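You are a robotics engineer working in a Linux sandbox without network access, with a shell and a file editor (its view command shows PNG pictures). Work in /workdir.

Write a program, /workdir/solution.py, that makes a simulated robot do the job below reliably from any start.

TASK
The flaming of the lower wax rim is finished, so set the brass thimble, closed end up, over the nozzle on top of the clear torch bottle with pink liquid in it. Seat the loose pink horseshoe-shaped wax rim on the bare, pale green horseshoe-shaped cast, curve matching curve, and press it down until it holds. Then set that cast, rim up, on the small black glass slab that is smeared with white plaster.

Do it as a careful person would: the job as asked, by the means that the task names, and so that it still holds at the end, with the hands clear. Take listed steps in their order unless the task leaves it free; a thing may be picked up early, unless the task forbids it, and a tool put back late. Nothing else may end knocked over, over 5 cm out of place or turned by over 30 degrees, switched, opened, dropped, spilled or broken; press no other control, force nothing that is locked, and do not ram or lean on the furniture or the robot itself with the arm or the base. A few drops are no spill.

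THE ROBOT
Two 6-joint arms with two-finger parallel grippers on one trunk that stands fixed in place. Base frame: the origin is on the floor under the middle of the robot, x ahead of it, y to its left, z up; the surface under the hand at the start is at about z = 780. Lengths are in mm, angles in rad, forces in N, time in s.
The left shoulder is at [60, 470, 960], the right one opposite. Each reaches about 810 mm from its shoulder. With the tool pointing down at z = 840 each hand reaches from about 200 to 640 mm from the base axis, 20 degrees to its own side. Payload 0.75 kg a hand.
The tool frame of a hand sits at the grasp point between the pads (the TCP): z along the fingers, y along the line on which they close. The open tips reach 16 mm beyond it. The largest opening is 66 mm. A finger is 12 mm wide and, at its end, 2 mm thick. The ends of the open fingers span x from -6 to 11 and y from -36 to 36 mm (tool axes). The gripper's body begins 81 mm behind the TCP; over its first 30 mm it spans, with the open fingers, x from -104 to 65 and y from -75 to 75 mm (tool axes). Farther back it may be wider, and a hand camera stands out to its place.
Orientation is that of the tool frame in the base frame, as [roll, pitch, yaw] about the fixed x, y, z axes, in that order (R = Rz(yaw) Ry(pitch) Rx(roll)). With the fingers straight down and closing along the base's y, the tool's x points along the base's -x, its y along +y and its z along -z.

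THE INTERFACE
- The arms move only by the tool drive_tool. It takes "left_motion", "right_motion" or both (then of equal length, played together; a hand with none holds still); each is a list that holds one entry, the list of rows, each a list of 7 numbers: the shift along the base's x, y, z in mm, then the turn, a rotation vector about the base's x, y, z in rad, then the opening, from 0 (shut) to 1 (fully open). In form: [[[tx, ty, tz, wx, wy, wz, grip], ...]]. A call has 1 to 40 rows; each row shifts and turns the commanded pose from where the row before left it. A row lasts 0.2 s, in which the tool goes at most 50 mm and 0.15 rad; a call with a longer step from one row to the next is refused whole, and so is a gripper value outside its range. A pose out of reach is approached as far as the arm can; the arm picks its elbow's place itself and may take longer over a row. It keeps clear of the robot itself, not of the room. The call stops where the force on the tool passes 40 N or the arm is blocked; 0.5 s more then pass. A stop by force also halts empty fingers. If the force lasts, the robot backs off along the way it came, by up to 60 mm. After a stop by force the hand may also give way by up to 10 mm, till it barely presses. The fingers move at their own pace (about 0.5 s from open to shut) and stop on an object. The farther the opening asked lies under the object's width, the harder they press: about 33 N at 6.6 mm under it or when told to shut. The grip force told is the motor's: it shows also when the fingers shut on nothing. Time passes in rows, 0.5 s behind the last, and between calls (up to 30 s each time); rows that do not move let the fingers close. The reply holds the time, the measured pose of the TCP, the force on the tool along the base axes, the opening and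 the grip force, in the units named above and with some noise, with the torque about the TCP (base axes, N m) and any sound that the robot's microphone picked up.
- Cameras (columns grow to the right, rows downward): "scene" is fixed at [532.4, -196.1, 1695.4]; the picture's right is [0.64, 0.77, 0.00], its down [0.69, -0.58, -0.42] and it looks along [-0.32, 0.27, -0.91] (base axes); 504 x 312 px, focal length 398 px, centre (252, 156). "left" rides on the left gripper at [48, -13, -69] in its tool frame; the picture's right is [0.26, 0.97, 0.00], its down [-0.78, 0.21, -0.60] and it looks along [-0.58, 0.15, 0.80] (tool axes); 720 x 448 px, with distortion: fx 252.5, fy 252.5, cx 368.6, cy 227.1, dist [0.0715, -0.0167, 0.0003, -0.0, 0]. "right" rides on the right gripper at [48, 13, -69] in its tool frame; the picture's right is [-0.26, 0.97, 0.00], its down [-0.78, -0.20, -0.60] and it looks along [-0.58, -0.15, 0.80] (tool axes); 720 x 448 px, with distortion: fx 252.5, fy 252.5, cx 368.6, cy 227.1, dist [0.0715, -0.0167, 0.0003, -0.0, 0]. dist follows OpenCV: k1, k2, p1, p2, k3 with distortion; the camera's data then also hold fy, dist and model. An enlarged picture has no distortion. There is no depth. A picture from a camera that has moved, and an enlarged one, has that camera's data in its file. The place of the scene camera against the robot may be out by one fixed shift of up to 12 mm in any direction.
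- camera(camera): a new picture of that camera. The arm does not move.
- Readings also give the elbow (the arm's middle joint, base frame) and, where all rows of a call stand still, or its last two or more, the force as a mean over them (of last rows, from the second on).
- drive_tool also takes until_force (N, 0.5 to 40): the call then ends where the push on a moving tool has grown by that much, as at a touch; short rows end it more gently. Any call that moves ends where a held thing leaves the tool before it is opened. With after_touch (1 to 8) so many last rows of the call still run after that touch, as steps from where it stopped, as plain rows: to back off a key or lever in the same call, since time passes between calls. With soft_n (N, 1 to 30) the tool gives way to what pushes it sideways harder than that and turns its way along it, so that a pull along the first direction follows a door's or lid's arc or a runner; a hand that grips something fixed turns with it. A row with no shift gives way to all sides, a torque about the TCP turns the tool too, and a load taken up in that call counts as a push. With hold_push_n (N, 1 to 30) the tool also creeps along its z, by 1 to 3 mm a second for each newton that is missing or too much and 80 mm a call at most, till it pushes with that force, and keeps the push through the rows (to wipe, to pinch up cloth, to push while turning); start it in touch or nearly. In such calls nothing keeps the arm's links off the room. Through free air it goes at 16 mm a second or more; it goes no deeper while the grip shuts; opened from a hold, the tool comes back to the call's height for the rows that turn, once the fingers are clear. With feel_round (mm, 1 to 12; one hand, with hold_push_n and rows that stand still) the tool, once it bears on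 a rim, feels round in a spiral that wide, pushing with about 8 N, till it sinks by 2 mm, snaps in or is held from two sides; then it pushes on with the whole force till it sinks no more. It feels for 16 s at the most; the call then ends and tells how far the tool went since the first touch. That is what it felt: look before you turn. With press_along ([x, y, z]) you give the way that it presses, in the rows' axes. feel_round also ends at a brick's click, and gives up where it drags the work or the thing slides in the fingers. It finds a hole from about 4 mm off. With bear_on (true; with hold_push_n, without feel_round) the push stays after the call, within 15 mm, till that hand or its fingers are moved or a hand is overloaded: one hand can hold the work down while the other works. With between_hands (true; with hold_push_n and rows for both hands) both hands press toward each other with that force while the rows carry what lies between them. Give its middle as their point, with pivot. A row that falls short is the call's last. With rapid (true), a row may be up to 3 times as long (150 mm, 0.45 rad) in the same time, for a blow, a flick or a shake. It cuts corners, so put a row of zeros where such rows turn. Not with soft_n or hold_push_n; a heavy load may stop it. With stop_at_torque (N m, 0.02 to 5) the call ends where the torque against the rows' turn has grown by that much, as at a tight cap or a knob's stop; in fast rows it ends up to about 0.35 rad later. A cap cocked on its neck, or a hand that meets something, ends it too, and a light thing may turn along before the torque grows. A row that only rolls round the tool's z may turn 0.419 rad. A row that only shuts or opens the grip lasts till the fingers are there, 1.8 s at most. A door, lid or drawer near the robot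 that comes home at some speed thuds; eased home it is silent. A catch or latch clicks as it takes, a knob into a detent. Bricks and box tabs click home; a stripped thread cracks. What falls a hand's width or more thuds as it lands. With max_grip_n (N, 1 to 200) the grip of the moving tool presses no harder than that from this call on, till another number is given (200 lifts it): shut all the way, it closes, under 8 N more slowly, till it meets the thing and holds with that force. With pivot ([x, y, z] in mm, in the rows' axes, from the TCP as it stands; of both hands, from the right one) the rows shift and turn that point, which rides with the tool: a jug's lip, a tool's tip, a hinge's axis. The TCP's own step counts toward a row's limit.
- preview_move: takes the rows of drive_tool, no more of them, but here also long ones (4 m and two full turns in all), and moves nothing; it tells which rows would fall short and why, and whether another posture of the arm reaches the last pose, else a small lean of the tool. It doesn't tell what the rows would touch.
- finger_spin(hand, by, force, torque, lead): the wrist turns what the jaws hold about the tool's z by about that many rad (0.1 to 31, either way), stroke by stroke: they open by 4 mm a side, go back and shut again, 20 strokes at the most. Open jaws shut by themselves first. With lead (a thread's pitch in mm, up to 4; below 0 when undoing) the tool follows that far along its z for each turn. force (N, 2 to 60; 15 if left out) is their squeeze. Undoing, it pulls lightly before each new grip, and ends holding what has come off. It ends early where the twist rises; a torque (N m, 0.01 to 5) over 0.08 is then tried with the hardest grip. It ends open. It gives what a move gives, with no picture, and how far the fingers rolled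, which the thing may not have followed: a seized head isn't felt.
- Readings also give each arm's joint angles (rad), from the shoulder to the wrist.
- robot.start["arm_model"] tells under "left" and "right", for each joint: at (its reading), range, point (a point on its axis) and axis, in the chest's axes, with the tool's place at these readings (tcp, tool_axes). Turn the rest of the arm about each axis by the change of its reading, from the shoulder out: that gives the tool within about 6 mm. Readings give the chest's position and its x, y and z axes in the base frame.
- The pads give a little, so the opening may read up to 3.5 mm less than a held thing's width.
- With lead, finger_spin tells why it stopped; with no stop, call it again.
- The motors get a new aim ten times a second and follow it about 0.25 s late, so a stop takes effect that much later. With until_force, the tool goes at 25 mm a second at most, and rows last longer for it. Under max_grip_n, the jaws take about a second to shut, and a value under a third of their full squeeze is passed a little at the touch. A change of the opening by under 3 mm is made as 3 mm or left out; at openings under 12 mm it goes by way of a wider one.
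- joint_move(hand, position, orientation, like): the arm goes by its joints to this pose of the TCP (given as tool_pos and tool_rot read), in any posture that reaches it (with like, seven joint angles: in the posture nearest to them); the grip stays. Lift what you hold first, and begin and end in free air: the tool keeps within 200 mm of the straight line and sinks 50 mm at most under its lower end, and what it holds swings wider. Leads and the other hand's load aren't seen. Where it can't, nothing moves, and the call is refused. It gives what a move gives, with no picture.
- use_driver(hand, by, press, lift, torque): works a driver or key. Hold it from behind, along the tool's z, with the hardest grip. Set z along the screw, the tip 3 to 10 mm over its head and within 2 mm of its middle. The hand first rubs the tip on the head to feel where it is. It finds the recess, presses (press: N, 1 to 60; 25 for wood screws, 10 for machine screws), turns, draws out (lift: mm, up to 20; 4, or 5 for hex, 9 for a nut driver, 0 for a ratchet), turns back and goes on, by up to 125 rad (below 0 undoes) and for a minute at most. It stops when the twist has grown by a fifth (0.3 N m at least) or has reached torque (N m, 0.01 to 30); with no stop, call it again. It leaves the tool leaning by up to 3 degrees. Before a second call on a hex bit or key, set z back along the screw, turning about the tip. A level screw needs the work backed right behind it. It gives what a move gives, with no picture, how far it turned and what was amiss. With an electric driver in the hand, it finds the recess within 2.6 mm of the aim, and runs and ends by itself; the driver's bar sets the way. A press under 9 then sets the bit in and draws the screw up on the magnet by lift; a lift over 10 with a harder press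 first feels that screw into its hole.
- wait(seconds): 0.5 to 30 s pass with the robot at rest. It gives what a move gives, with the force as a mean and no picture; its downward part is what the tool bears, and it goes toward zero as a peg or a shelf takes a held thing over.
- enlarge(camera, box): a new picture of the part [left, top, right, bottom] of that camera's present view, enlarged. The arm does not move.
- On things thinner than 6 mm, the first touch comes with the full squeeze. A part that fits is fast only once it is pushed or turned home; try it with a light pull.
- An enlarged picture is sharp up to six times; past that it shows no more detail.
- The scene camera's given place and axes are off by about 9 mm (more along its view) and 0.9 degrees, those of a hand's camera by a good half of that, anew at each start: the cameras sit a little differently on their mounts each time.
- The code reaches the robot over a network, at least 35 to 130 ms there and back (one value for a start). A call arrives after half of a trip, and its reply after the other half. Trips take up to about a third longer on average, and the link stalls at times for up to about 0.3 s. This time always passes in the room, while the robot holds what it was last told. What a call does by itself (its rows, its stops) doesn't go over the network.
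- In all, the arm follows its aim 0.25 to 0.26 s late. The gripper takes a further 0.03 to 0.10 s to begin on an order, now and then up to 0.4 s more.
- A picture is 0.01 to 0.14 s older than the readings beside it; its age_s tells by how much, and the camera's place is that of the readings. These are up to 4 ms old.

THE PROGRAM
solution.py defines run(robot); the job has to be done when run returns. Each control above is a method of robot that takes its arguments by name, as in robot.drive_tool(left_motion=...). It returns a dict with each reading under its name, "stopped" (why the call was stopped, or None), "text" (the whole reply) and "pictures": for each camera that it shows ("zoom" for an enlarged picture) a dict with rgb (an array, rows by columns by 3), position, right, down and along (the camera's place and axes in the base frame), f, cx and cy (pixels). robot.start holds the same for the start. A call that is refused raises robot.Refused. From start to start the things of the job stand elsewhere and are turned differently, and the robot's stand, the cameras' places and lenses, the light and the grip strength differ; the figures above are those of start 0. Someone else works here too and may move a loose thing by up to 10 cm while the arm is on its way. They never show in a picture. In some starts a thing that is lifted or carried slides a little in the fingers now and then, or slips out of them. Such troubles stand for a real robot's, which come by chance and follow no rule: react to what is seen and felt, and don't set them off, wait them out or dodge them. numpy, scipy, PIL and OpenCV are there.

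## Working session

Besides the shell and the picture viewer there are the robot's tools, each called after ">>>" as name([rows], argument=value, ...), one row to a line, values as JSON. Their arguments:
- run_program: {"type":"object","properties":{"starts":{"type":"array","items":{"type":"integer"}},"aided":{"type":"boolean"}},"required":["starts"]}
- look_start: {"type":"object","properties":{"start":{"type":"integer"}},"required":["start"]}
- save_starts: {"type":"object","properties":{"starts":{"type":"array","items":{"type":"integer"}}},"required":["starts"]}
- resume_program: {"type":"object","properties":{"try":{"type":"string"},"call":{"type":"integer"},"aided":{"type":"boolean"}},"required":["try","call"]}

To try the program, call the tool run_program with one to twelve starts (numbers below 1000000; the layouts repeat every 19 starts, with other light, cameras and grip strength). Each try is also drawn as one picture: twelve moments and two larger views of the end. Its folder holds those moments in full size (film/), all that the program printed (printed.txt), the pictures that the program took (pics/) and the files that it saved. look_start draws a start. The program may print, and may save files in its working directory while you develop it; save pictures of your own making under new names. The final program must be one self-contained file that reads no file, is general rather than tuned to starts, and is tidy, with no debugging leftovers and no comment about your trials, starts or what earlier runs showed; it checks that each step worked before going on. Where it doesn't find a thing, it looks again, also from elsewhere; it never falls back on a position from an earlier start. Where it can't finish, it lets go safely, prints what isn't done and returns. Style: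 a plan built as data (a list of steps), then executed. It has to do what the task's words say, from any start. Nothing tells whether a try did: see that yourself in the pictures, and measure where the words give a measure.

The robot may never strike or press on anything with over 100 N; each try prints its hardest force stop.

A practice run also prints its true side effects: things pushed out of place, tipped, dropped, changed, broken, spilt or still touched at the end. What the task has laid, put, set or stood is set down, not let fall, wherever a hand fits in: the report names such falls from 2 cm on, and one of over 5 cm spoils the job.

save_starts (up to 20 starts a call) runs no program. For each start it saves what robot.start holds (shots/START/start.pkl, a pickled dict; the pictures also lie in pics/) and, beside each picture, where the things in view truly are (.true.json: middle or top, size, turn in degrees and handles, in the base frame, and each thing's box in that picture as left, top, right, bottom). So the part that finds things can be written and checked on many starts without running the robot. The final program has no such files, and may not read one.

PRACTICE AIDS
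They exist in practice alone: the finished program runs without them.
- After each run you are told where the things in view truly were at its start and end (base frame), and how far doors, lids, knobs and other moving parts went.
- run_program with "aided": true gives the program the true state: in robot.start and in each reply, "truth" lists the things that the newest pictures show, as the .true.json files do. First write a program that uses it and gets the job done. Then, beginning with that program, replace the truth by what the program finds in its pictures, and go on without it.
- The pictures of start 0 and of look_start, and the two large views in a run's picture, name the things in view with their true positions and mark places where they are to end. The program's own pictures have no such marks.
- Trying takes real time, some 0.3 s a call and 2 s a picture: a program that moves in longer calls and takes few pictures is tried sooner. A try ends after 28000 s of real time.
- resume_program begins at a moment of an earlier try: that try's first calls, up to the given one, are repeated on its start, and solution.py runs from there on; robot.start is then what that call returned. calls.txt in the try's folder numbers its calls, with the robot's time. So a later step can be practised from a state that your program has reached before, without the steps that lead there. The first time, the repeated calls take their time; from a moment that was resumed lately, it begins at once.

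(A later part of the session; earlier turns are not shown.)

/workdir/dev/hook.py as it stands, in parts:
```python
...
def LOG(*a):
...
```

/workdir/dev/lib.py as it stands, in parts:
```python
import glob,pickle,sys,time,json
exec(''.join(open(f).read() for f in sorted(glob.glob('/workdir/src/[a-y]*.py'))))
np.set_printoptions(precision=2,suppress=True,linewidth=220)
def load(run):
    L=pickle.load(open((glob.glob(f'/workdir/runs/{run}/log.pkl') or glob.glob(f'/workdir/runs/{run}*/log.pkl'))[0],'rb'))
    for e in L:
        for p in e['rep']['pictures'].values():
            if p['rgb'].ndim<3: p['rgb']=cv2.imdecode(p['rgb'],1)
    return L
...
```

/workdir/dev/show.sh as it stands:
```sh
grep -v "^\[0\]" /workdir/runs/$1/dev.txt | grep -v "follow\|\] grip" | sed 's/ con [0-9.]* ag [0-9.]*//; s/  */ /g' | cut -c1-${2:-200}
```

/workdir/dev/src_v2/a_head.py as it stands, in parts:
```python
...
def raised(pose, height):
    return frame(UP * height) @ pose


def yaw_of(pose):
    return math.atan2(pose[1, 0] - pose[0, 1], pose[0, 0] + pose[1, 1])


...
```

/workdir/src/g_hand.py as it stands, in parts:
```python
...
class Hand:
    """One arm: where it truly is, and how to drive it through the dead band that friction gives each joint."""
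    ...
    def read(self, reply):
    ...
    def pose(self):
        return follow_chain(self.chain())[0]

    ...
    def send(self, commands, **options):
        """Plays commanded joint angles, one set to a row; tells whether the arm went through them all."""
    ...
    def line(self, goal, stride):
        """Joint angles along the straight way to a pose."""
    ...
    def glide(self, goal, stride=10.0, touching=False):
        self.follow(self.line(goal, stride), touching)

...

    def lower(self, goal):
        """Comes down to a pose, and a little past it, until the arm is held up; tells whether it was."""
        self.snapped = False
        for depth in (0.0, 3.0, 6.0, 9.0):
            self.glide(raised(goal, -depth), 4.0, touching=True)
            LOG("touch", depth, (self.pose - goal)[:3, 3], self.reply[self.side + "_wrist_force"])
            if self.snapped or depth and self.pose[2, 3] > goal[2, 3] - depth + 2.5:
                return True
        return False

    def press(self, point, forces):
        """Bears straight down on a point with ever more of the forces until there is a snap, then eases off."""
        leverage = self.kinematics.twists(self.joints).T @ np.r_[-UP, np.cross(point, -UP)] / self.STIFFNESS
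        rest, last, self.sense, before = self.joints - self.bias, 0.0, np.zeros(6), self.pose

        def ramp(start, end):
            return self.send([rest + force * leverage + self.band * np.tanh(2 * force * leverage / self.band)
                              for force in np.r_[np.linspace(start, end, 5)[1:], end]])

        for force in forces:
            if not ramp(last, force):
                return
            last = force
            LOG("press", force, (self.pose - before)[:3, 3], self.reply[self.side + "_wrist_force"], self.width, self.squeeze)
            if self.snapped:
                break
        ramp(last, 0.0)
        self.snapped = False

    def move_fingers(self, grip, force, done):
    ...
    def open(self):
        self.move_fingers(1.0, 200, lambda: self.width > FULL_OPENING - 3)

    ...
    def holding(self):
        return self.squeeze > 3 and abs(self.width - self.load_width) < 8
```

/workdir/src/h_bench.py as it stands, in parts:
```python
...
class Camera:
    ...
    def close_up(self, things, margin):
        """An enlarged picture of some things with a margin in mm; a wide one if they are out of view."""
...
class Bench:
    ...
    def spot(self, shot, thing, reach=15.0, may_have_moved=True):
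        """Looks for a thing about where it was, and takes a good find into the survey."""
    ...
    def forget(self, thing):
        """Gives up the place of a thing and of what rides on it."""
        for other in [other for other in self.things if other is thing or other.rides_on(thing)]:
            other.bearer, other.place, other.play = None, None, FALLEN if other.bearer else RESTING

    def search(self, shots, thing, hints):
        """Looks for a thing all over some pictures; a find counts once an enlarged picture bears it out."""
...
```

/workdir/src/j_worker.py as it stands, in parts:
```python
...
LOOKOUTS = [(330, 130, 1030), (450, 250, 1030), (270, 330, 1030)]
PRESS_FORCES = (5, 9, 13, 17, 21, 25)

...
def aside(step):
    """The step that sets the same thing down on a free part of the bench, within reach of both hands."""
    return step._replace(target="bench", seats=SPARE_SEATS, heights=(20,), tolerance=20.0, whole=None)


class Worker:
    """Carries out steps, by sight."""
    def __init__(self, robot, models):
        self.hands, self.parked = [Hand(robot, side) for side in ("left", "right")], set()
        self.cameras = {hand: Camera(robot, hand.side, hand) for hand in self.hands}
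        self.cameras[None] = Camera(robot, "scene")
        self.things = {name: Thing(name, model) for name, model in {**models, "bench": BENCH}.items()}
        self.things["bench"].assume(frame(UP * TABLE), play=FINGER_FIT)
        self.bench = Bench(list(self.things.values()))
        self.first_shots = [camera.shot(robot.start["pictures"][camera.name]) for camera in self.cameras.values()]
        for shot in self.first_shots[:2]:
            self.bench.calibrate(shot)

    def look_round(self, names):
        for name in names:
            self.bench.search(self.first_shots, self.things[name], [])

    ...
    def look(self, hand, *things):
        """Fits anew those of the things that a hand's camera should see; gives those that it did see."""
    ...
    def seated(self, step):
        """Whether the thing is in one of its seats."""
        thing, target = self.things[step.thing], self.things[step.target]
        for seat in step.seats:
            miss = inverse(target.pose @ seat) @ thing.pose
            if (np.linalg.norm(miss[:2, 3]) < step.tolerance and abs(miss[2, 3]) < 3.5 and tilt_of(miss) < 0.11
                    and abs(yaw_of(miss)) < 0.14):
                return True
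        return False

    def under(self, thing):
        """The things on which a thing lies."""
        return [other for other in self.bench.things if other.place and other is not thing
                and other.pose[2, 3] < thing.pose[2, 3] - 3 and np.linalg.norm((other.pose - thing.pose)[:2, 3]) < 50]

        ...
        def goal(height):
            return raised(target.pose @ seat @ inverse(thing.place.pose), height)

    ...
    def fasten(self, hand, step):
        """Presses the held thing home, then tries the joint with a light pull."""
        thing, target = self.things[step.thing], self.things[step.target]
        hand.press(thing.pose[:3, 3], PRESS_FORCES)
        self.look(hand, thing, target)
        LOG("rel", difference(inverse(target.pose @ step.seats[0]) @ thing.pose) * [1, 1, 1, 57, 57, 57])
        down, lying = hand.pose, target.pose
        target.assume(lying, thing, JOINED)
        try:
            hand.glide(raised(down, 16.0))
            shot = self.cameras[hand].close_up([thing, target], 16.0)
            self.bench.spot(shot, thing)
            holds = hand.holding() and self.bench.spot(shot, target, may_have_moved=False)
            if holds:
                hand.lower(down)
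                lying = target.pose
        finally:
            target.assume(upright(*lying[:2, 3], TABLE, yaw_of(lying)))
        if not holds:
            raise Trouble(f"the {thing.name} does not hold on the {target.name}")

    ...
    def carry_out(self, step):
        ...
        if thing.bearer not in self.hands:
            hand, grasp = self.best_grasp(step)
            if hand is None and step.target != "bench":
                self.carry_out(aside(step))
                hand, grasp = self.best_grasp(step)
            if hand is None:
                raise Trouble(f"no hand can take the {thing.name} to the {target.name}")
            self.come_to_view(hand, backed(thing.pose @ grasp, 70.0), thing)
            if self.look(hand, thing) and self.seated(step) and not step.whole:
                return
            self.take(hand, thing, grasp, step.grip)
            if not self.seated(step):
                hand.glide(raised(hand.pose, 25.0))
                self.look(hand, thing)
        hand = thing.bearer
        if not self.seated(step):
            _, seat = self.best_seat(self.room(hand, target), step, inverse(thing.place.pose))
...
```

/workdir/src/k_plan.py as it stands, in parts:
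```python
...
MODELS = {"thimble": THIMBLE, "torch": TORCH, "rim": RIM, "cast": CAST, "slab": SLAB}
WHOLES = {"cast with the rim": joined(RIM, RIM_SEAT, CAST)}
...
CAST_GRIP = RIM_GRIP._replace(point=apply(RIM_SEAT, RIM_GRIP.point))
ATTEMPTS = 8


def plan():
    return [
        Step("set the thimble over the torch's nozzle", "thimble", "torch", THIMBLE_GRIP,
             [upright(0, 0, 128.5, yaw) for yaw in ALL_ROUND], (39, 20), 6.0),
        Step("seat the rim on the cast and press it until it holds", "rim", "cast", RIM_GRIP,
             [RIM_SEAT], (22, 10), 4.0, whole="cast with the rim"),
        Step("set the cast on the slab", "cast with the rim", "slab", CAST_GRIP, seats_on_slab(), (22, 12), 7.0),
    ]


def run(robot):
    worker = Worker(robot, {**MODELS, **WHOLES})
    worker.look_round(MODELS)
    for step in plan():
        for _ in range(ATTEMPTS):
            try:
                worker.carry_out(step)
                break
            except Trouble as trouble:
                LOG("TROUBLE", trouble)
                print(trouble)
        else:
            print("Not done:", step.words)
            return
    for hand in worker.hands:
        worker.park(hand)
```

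>>> run_program(starts=[0,3,7,12], aided=true)

```text
start 0: the program ran to its end; ended at 121 s after 87 calls; force stops 0; side effects: none; picture: runs/016_start0/film.png
truly, at the start (base frame, mm): tall snuffing thimble middle [325.0, -228.0, 797.0], turned -35.0 degrees; torch head middle [473.0, -75.0, 916.0], turned 21.0 degrees; lower jaw cast middle [295.0, 145.0, 791.0], turned -15.0 degrees; mixing slab middle [476.0, 79.0, 782.0], turned 144.0 degrees; lower wax rim middle [344.0, 20.0, 790.0], turned -90.0 degrees; alcohol torch middle [473.0, -75.0, 843.0], turned 21.0 degrees; plaster lump middle [434.0, 79.0, 789.0], turned 147.0 degrees; hot rim plate middle [570.0, -134.0, 789.0], turned -87.0 degrees
truly, at the end (base frame, mm): tall snuffing thimble middle [472.0, -74.0, 926.0], turned -88.0 degrees; torch head middle [473.0, -75.0, 916.0], turned 21.0 degrees; lower jaw cast middle [504.0, 74.0, 796.0], turned 69.0 degrees; mixing slab middle [476.0, 79.0, 782.0], turned 144.0 degrees; alcohol torch middle [473.0, -75.0, 843.0], turned 21.0 degrees; plaster lump middle [434.0, 79.0, 789.0], turned 147.0 degrees; sponge middle [555.0, -350.0, 796.0]
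truly, parts that move: curing box door turns from 0 (shut) to 115 (open) degrees: 0 at the start, 0 to 0 on the way, 0 at the end; start button slides from 0 (shut) to 3 (open) mm: -0 at the start, -0 to -0 on the way, -0 at the end; tooth box lid turns from 0 (shut) to 170 (open) degrees: -0 at the start, -0 to -0 on the way, -0 at the end; tooth box lid turns from 0 (shut) to 170 (open) degrees: -0 at the start, -0 to -0 on the way, -0 at the end; tooth box lid turns from 0 (shut) to 170 (open) degrees: -0 at the start, -0 to -0 on the way, -0 at the end; tooth box lid turns from 0 (shut) to 170 (open) degrees: -0 at the start, -0 to -0 on the way, -0 at the end; pliers handle turns from 0 (shut) to -22 (open) degrees: 0 at the start, 0 to 0 on the way, 0 at the end; tooth box lid turns from 0 (shut) to 170 (open) degrees: -0 at the start, -0 to -0 on the way, -0 at the end

start 3: the program ran to its end; ended at 128 s after 91 calls; force stops 0; side effects: none; picture: runs/016_start3/film.png
truly, at the start (base frame, mm): tall snuffing thimble middle [314.0, -157.0, 797.0], turned -54.0 degrees; torch head middle [441.0, -11.0, 916.0], turned 86.0 degrees; lower jaw cast middle [347.0, 173.0, 791.0], turned -15.0 degrees; mixing slab middle [490.0, 117.0, 782.0], turned -38.0 degrees; lower wax rim middle [344.0, 20.0, 790.0], turned -90.0 degrees; alcohol torch middle [441.0, -11.0, 843.0], turned 86.0 degrees; plaster lump middle [532.0, 115.0, 789.0], turned -35.0 degrees; hot rim plate middle [570.0, -134.0, 789.0], turned -87.0 degrees
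truly, at the end (base frame, mm): tall snuffing thimble middle [441.0, -13.0, 926.0], turned 97.0 degrees; torch head middle [441.0, -11.0, 916.0], turned 86.0 degrees; lower jaw cast middle [468.0, 123.0, 796.0], turned 52.0 degrees; mixing slab middle [490.0, 117.0, 782.0], turned -38.0 degrees; lower wax rim middle [472.0, 120.0, 809.0], turned 52.0 degrees; sponge middle [555.0, -350.0, 796.0]; alcohol torch middle [441.0, -11.0, 843.0], turned 86.0 degrees
truly, parts that move: middle drawer slides from 0 (shut) to 320 (open) mm: 0 at the start, 0 to 0 on the way, 0 at the end; dial turns from 0 (shut) to 355 (open) degrees: 0 at the start, 0 to 0 on the way, 0 at the end; tooth box lid turns from 0 (shut) to 170 (open) degrees: -0 at the start, -0 to -0 on the way, -0 at the end; tooth box lid turns from 0 (shut) to 170 (open) degrees: -0 at the start, -0 to -0 on the way, -0 at the end; tooth box lid turns from 0 (shut) to 170 (open) degrees: -0 at the start, -0 to -0 on the way, -0 at the end; pliers handle turns from 0 (shut) to -22 (open) degrees: 0 at the start, 0 to 0 on the way, 0 at the end
the thimble is not where it was

start 7: the program ran to its end; ended at 145 s after 110 calls; force stops 0; side effects: none; picture: runs/016_start7/film.png
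truly, at the start (base frame, mm): tall snuffing thimble middle [319.0, -154.0, 797.0], turned -77.0 degrees; torch head middle [406.0, -32.0, 916.0], turned -10.0 degrees; lower jaw cast middle [404.0, 286.0, 791.0], turned 50.0 degrees; mixing slab middle [518.0, 140.0, 782.0], turned 68.0 degrees; alcohol torch middle [406.0, -32.0, 843.0], turned -10.0 degrees; lower wax rim middle [394.0, 70.0, 790.0], turned -90.0 degrees; plaster lump middle [507.0, 181.0, 789.0], turned 71.0 degrees; hot rim plate middle [620.0, -84.0, 789.0], turned -87.0 degrees
truly, at the end (base frame, mm): tall snuffing thimble middle [405.0, -34.0, 926.0], turned -118.0 degrees; torch head middle [406.0, -32.0, 916.0], turned -10.0 degrees; lower jaw cast middle [520.0, 108.0, 796.0], turned 38.0 degrees; mixing slab middle [518.0, 140.0, 782.0], turned 68.0 degrees; alcohol torch middle [406.0, -32.0, 843.0], turned -10.0 degrees; plaster lump middle [507.0, 181.0, 789.0], turned 71.0 degrees; lower wax rim middle [523.0, 104.0, 809.0], turned 40.0 degrees
truly, parts that move: curing box door turns from 0 (shut) to 115 (open) degrees: 0 at the start, 0 to 0 on the way, 0 at the end; start button slides from 0 (shut) to 3 (open) mm: -0 at the start, -0 to -0 on the way, -0 at the end; middle drawer slides from 0 (shut) to 320 (open) mm: 0 at the start, 0 to 0 on the way, 0 at the end; tooth box lid turns from 0 (shut) to 170 (open) degrees: -0 at the start, -0 to -0 on the way, -0 at the end; pliers handle turns from 0 (shut) to -22 (open) degrees: 0 at the start, 0 to 0 on the way, 0 at the end; tooth box lid turns from 0 (shut) to 170 (open) degrees: -0 at the start, -0 to -0 on the way, -0 at the end; tooth box lid turns from 0 (shut) to 170 (open) degrees: -0 at the start, -0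 to -0 on the way, -0 at the end
the thimble is not where it was

start 12: the program ran to its end; ended at 119 s after 86 calls; force stops 0; side effects: none; picture: runs/016_start12/film.png
truly, at the start (base frame, mm): tall snuffing thimble middle [260.0, -71.0, 797.0], turned 81.0 degrees; torch head middle [392.0, -57.0, 916.0], turned 95.0 degrees; lower jaw cast middle [443.0, 250.0, 791.0], turned 152.0 degrees; mixing slab middle [463.0, 56.0, 782.0], turned -5.0 degrees; alcohol torch middle [392.0, -57.0, 843.0], turned 95.0 degrees; lower wax rim middle [344.0, 20.0, 790.0], turned -90.0 degrees; plaster lump middle [499.0, 78.0, 789.0], turned -2.0 degrees; hot rim plate middle [570.0, -134.0, 789.0], turned -87.0 degrees
truly, at the end (base frame, mm): tall snuffing thimble middle [393.0, -58.0, 926.0], turned -14.0 degrees; torch head middle [392.0, -57.0, 916.0], turned 94.0 degrees; lower jaw cast middle [435.0, 60.0, 796.0], turned -155.0 degrees; mixing slab middle [463.0, 56.0, 782.0], turned -5.0 degrees; alcohol torch middle [392.0, -57.0, 843.0], turned 94.0 degrees; sponge middle [555.0, -350.0, 796.0]; lower wax rim middle [433.0, 64.0, 809.0], turned -155.0 degrees
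truly, parts that move: tooth box lid turns from 0 (shut) to 170 (open) degrees: -0 at the start, -0 to -0 on the way, -0 at the end; curing box door turns from 0 (shut) to 115 (open) degrees: 0 at the start, 0 to 0 on the way, 0 at the end; tooth box lid turns from 0 (shut) to 170 (open) degrees: -0 at the start, -0 to -0 on the way, -0 at the end; tooth box lid turns from 0 (shut) to 170 (open) degrees: -0 at the start, -0 to -0 on the way, -0 at the end; tooth box lid turns from 0 (shut) to 170 (open) degrees: -0 at the start, -0 to -0 on the way, -0 at the end; pliers handle turns from 0 (shut) to -22 (open) degrees: 0 at the start, 0 to 0 on the way, 0 at the end
```

View /workdir/runs/016_start7/film.png

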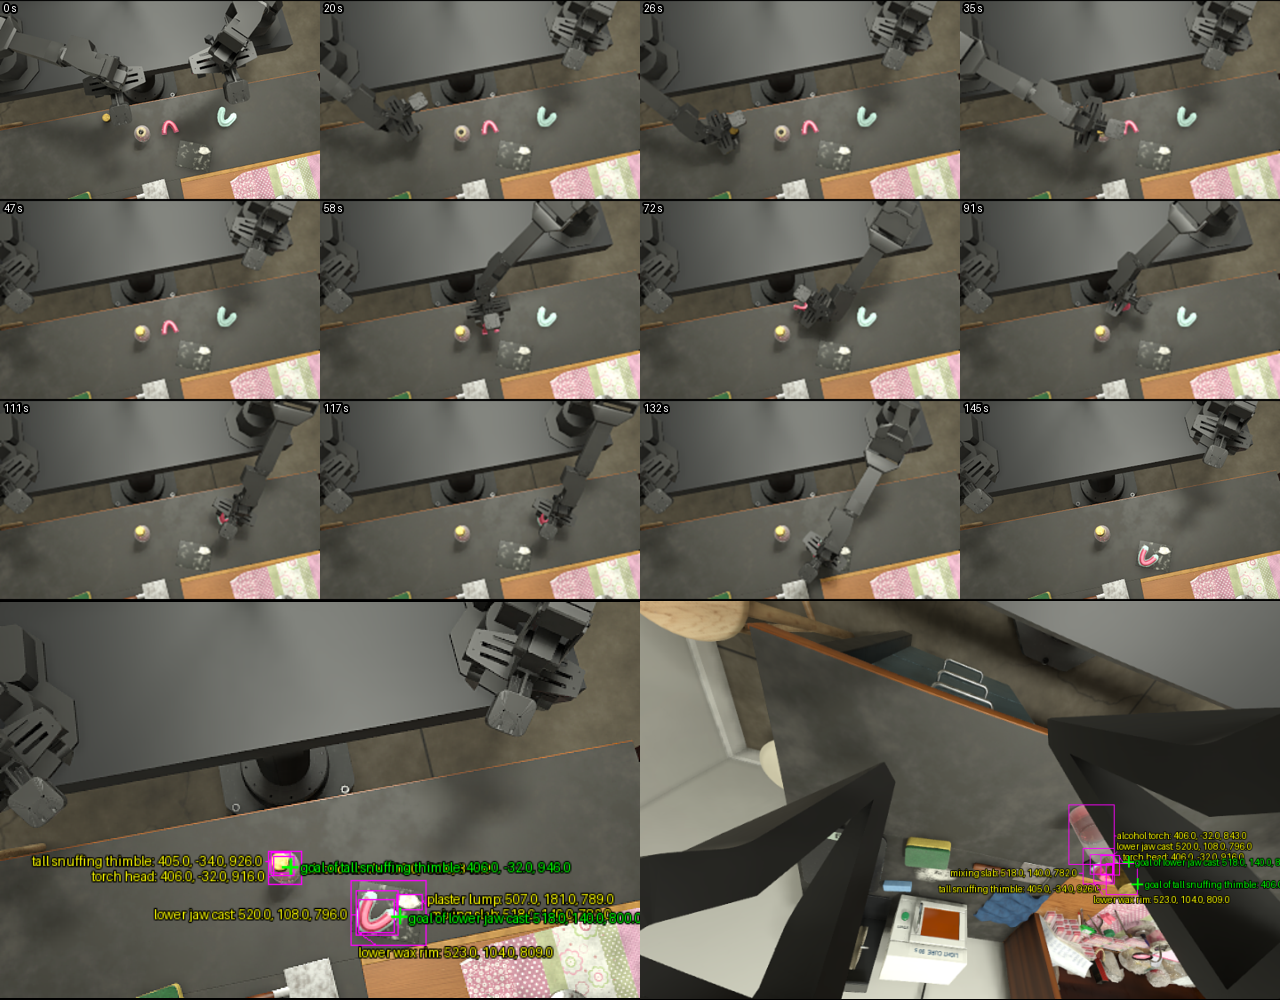

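```bash
cd /workdir; for r in 0 3 7 12; do echo == $r; bash dev/show.sh 016_start$r 150 | grep -v "accept\|align\|view\|candidate\|route"; done; cd dev; python3 - <<'E'
import json,glob
for i in range(19):
    T={}
    for f in glob.glob(f'/workdir/shots/{i}/pics/*.true.json'):
        for t in json.load(open(f))['things']: T[t['name']]=t
    print(i,*[T[n]['centre'][:2] for n in ('lower wax rim','hot rim plate') if n in T],end='; ')
E
```

```text
== 0
[2] reject v005 torch left merit 0.12 len 518
[4] reject v011 cast right merit 0.82 len 614
[5] grasp 0.51 right [ -2.7 16.6 -54.5]
[16] width 28.60 16.30
[25] touch 0.00 [-0.3 1.5 2. ] [5.3, 5.1, 8.7]
[26] touch 3.00 [0.1 1.2 1.5] [18.0, 17.5, 6.2]
[27] rel [-1.1 0.3 0.4 0.5 0.4 0.2]
[30] rel [ 0.1 1.8 128.5 1. 0.1 -59.2]
[30] grasp 0.25 left [ 8.5 0.1 -56.4]
[41] width 46.10 8.50
[52] touch 0.00 [-0.9 -0.4 1.5] [2.6, -2.1, 6.6]
[53] TEXT ['heard: snap']
[53] touch 3.00 [-0.7 -0.4 -0. ] [1.5, -2.9, 7.6]
[54] rel [-0.2 -0.3 0.2 -0.3 -0.1 0.2]
[55] press 5 [ 0. -0.2 -0.3] [6.1, -10.5, 11.3] 46.30 9.10
[57] rel [-0. -0.4 0. -0.3 -0.2 0.3]
[60] touch 0.00 [-1. 0.1 2. ] [2.6, -2.3, 5.9]
[61] touch 3.00 [-1. 0.4 -0.3] [-0.3, -0.5, 8.3]
[64] rel [-0.3 -3.2 13. -0.7 -0.6 -0.4]
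[64] grasp 0.21 left [ -4. -16.4 -54.5]
[72] width 50.40 7.00
[81] touch 0.00 [ 0.4 -0.4 0.5] [3.0, -2.3, 5.5]
[82] touch 3.00 [ 1. -0.9 0.3] [4.7, -5.3, 7.3]
[83] rel [-0.4 -1.4 0.3 -0. -0.1 -0.1]
[86] rel [-26.5 -13.4 5.8 1.4 -0.8 -75.1]
== 3
[1] reject v002 thimble left merit 0.00 len 0
[5] grasp 0.65 right [ 12.3 -21.5 -51.3]
[8] reject v016 thimble right merit 0.00 len 182
[8] TROUBLE the thimble is not where it was
[12] reject v018 thimble left merit 0.00 len 0
[12] grasp 0.67 right [-13. -21.1 -51.3]
[20] width 28.70 13.90
[30] touch 0.00 [-0.5 -1. 0. ] [3.4, 4.8, 7.7]
[31] touch 3.00 [-0.5 -0.5 0. ] [-6.4, -9.4, 2.3]
[32] rel [-0. 1.1 -0.1 -0.1 -0.4 0.1]
[35] rel [ 0.5 -2. 128.8 1. -1.4 149.3]
[35] grasp 0.85 left [ 32.2 -0.2 -47.1]
[44] width 42.00 8.70
[53] touch 0.00 [0.3 0.3 0.4] [2.9, -5.5, 7.0]
[54] TEXT ['heard: snap']
[54] touch 3.00 [ 0.1 0.1 -1. ] [5.5, -11.1, 10.9]
[55] rel [-0.3 0.5 -1. 0.4 -0.2 -0.1]
[56] press 5 [-0.3 -0.4 -0.7] [6.1, -11.0, 11.8] 41.30 9.20
[58] rel [-0.3 0.8 -0.6 1.5 -0.1 -0. ]
[61] touch 0.00 [-0.4 0.5 1.2] [2.5, -3.9, 7.1]
[62] touch 3.00 [ 0.8 -0.9 0.4] [-9.8, 13.5, 7.8]
[65] rel [-0.2 -2.6 13. 0.4 -0.5 -0.2]
[65] grasp 0.08 left [ -2.4 -8.2 -56.4]
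[74] width 50.40 8.50
[85] touch 0.00 [0.4 0.7 0.8] [1.8, -1.2, 5.5]
[86] touch 3.00 [ 1.1 0.5 -0.1] [-1.1, 0.8, 6.4]
[87] rel [ 0.2 0.5 -0. 1.1 0.9 -0.7]
[90] rel [-21.3 -9.8 5.5 1.7 4. 89.1]
== 7
[1] reject v002 thimble left merit 0.00 len 37
[3] reject v008 rim right merit 0.42 len 22
[5] grasp 0.31 right [ -6.3 15.6 -54.5]
[8] reject v016 thimble right merit 0.00 len 190
[8] TROUBLE the thimble is not where it was
[12] reject v018 thimble left merit 0.00 len 0
[12] reject v019 thimble scene merit 0.06 len 182
[12] grasp 0.31 right [ -4.5 16.2 -54.4]
[20] width 28.40 16.00
[29] touch 0.00 [-0.6 -0.3 1.3] [2.8, 4.3, 7.2]
[30] touch 3.00 [0.5 1.9 0.8] [9.6, 11.1, 14.2]
[31] rel [-0. -0.9 0.7 1.1 0.4 -0.1]
[34] rel [ -1.5 -1.8 129.3 0.1 -0.4 -44.4]
[34] grasp inf None None
[34] grasp 3.79 left [ 32.2 -0.3 -47. ]
[43] width 47.70 9.00
[51] touch 0.00 [ 0.2 -0.3 0.6] [2.3, -2.2, 4.9]
[52] touch 3.00 [ 0.7 -0.1 -0.9] [1.9, -2.3, 7.6]
[53] touch 6.00 [ 1.2 -0.7 -1.2] [1.2, -1.0, 10.5]
[54] rel [-1.3 -0.1 -1.1 0.3 0.1 0.1]
[57] rel [299.8 63.6 -0.9 -1.2 -0.3 136.8]
[57] grasp 0.15 left [ 6.7 6.2 -56.3]
[66] width 49.00 8.70
[75] touch 0.00 [-1.1 -1.2 0.7] [3.0, -1.9, 8.7]
[76] TEXT ['heard: snap']
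[76] touch 3.00 [ 1.5 -1.7 -2.2] [-12.6, 4.7, 4.6]
[77] rel [ 0.5 -1.8 0.3 0.5 -0.6 2.5]
[78] press 5 [-1.6 0.3 -1.8] [7.6, -2.6, 8.6] 46.40 9.20
[80] rel [ 0.4 -1.4 0.7 0.3 -0.8 2.5]
[83] touch 0.00 [-0.4 0.6 -0.2] [3.6, -1.1, 6.8]
[84] touch 3.00 [ 2.1 -0.9 -0.5] [-11.9, 7.6, 8.3]
[85] touch 6.00 [ 3. -2.1 -0.6] [6.2, -2.3, 15.0]
[88] rel [ 0.3 -4.3 13.9 -0.3 -0.5 2.4]
[88] grasp 0.38 left [ 6.4 -5.6 -56.4]
[95] width 48.80 7.50
[104] touch 0.00 [0.5 0.5 1.2] [4.6, -3.6, 5.1]
[105] touch 3.00 [0.5 0.1 0.7] [-4.2, 4.2, 6.9]
[106] rel [ 0.3 -0.2 0.7 -0.2 -0.1 -0. ]
[109] rel [-29.2 -13.9 5.7 2.2 -0.7 -29.7]
== 12
[1] reject v002 thimble left merit 0.00 len 0
[5] grasp 0.39 right [ -7.6 3.8 -56.4]
[14] width 28.80 13.70
[25] touch 0.00 [1.4 0. 1.3] [3.3, 5.3, 9.3]
[26] touch 3.00 [1.6 0.4 0.5] [7.3, 8.3, 12.5]
[27] rel [ 0.3 1.8 -0.5 0.2 0.4 0.1]
[30] rel [ 2. -0.4 127.9 0.8 -0.1 -89. ]
[30] grasp 2.71 left [ 38.9 0.2 -41.7]
[39] width 47.00 8.10
[51] touch 0.00 [2.7 1.1 2.2] [-14.1, 2.1, 4.2]
[52] TEXT ['heard: snap']
[52] touch 3.00 [1.9 0.5 0.1] [3.2, 1.1, 7.5]
[53] rel [-1.6 -1.3 -0.1 0.1 0.7 0.1]
[54] press 5 [ 0.1 0.4 -0.5] [11.5, -0.9, 11.6] 47.00 9.00
[56] rel [-0.8 -0.5 0.3 0.6 0.5 0.3]
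[59] touch 0.00 [-0.8 0.1 1.2] [2.4, -0.7, 4.2]
[60] touch 3.00 [ 0.5 -0.7 1. ] [-15.0, 2.2, 8.8]
[63] rel [-0.3 -2.5 13. -0. -0.2 -0.3]
[63] grasp 0.10 left [ -3.9 -7.5 -56.4]
[71] width 46.40 8.50
[80] touch 0.00 [ 0.2 -0. 1.3] [1.6, -3.6, 4.5]
[81] touch 3.00 [ 0.2 0.3 -0.3] [3.0, -4.5, 7.7]
[82] rel [-0.6 0.4 1.2 -0.1 -0.1 -0.1]
[85] rel [ -29.2 2.1 5.6 -0.1 0.3 -149.3]
0 [344.0, 20.0] [570.0, -134.0]; 1 [394.0, 70.0] [620.0, -84.0]; 2 [344.0, 20.0] [570.0, -134.0]; 3 [344.0, 20.0] [570.0, -134.0]; 4 [344.0, 20.0] [570.0, -134.0]; 5 [344.0, 70.0] [570.0, -84.0]; 6 [344.0, 20.0] [570.0, -134.0]; 7 [394.0, 70.0] [620.0, -84.0]; 8 [344.0, -30.0] [570.0, -184.0]; 9 [344.0, 20.0] [570.0, -134.0]; 10 [344.0, 20.0] [570.0, -134.0]; 11 [344.0, 20.0] [570.0, -134.0]; 12 [344.0, 20.0] [570.0, -134.0]; 13 [344.0, 20.0] [570.0, -134.0]; 14 [394.0, 20.0] [620.0, -134.0]; 15 [344.0, 20.0] [570.0, -134.0]; 16 [344.0, -30.0] [570.0, -184.0]; 17 [344.0, -30.0] [570.0, -184.0]; 18 [344.0, 20.0] [570.0, -134.0]; 
```

```bash
cd /workdir; cat > dev/sub.py <<'E'
def sub(f,a,b):
    f='/workdir/src/'+f; s=open(f).read(); assert s.count(a)==1,(f,a,s.count(a)); open(f,'w').write(s.replace(a,b))
def between(f,a,b,new):
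    f='/workdir/src/'+f; s=open(f).read(); i=s.index(a); j=s.index(b,i) if b else len(s); open(f,'w').write(s[:i]+new+s[j:])
E
cd dev; python3 - <<'E'
from sub import *
between('g_hand.py','    def lower(','    def press(','''    def lower(self, goal):
        """Comes down to a pose, and straight on past it, until the arm is held up; tells whether it was."""
        self.glide(goal, 4.0, touching=True)
        LOG("touch", 0, (self.pose - goal)[:3, 3], self.reply[self.side + "_wrist_force"])
        for depth in (3.0, 6.0, 9.0):
            joints = self.line(raised(goal, -depth), math.inf)[-1]
            went = self.snapped or self.send([joints - self.bias + self.sense * self.band] * 2)
            LOG("touch", depth, (self.pose - goal)[:3, 3], self.reply[self.side + "_wrist_force"])
            if self.snapped or not went or self.pose[2, 3] > goal[2, 3] - depth + 2.3:
                return True
        return False

''')
sub('g_hand.py','''        ramp(last, 0.0)
        self.snapped = False
''','''        ramp(last, 0.0)
''')
f='j_worker.py'
sub(f,"and abs(yaw_of(miss)) < 0.14):","and abs(yaw_of(miss)) < 0.2):")
sub(f,'''            holds = hand.holding() and self.bench.spot(shot, target, may_have_moved=False)
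            if holds:
''','''            holds = hand.holding() and self.bench.spot(shot, target, may_have_moved=False)
            if hand.holding():
                hand.snapped = False
            if holds:
''')
sub(f,"if self.look(hand, thing) and self.seated(step) and not step.whole:","if thing in self.look(hand, thing, *self.under(thing)) and self.seated(step) and not step.whole:")
sub(f,"self.hands, self.parked = [Hand(robot, side) for side in (\"left\", \"right\")], set()","self.robot, self.hands, self.parked = robot, [Hand(robot, side) for side in (\"left\", \"right\")], set()")
sub(f,"PRESS_FORCES =","ATTEMPTS = 8\nPRESS_FORCES =")
s=open('/workdir/src/'+f).read()+'''
    # ---- seeing the job through

    def persist(self, action, subject):
        """Repeats an action that runs into trouble; tells whether it came off in the end."""
        for _ in range(ATTEMPTS):
            try:
                action(subject)
                return True
            except (Trouble, self.robot.Refused) as trouble:
                LOG("TROUBLE", trouble)
                print(trouble)
        return False

    def work_through(self, steps):
        """Does steps in order up to one that fails, frees the hands and draws them clear; gives the steps left."""
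        while steps and self.persist(self.carry_out, steps[0]):
            steps = steps[1:]
        if steps and self.things[steps[0].thing].bearer in self.hands:
            self.persist(self.carry_out, aside(steps[0]))
        for hand in self.hands:
            self.persist(self.park, hand)
        return steps

    def still_holds(self, step):
        """Whether the scene camera shows a thing where it was set."""
        thing = self.things[step.thing]
        if not self.bench.spot(self.cameras[None].close_up([thing], 20.0), thing, may_have_moved=False):
            self.bench.forget(thing)
        return thing.place is not None
'''
open('/workdir/src/'+f,'w').write(s)
sub('k_plan.py',"ATTEMPTS = 8\n","")
sub('k_plan.py',"(22, 10), 4.0,","(22, 10), 5.0,")
between('k_plan.py','def run(robot):',None,'''def run(robot):
    steps, worker = plan(), Worker(robot, {**MODELS, **WHOLES})
    worker.look_round(MODELS)
    left = worker.work_through(steps)
    if not left:
        left = worker.work_through([step for step in steps if not (step.whole or worker.still_holds(step))])
    for step in left:
        print("Not done:", step.words)
''')
E
cd ..; bash dev/mk.sh; cat > dev/sum.py <<'E'
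import sys,glob,pickle,re,numpy as np
for d in sorted(glob.glob(f'/workdir/runs/{sys.argv[1]}*'),key=lambda d:(d.split('_')[0],int(d.split('start')[1]))):
    t=open(d+'/dev.txt').read().splitlines(); out=[]
    for l in t:
        l=re.sub(' +',' ',l)
        if re.search('TROUBLE|STOP|TEXT',l): out.append(l.replace('TROUBLE','T:').replace("TEXT ['heard: snap']",'SNAP')[:110])
        m=re.search(r'accept (v\d+) (.*) (left|right|scene) merit (\S+).* sur (\S+)',l)
        if m and float(m[5])>5: out.append(f'{l.split()[0]}{m[1]} {m[2]} sur {float(m[5]):.0f}')
        if m and float(m[4])<.68: out.append(f'{l.split()[0]}{m[1]} {m[2]} merit {m[4]}')
        m=re.search(r'^\[(\d+)\] reject (v\d+) (.*) (left|right|scene) merit (\S+)',l)
        if m and int(m[1])>5 : out.append(f'[{m[1]}]{m[2]} rej {m[3]} {m[4]} {m[5]}')
        m=re.search(r'press (\d+)',l)
        if m and int(m[1])>5: out.append('press'+m[1])
        m=re.search(r'touch ([69])',l)
        if m: out.append(l.split()[0]+'touch'+m[1])
        m=re.search(r'route (\w+) \S+ (-\S+)',l)
        if m: out.append(l.split()[0]+'route'+m[2])
        if 'grasp inf' in l: out.append('relay')
    print(d.split('/')[-1],'; '.join(out).replace('  ',' '))
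E
```

```text
(no output)
```

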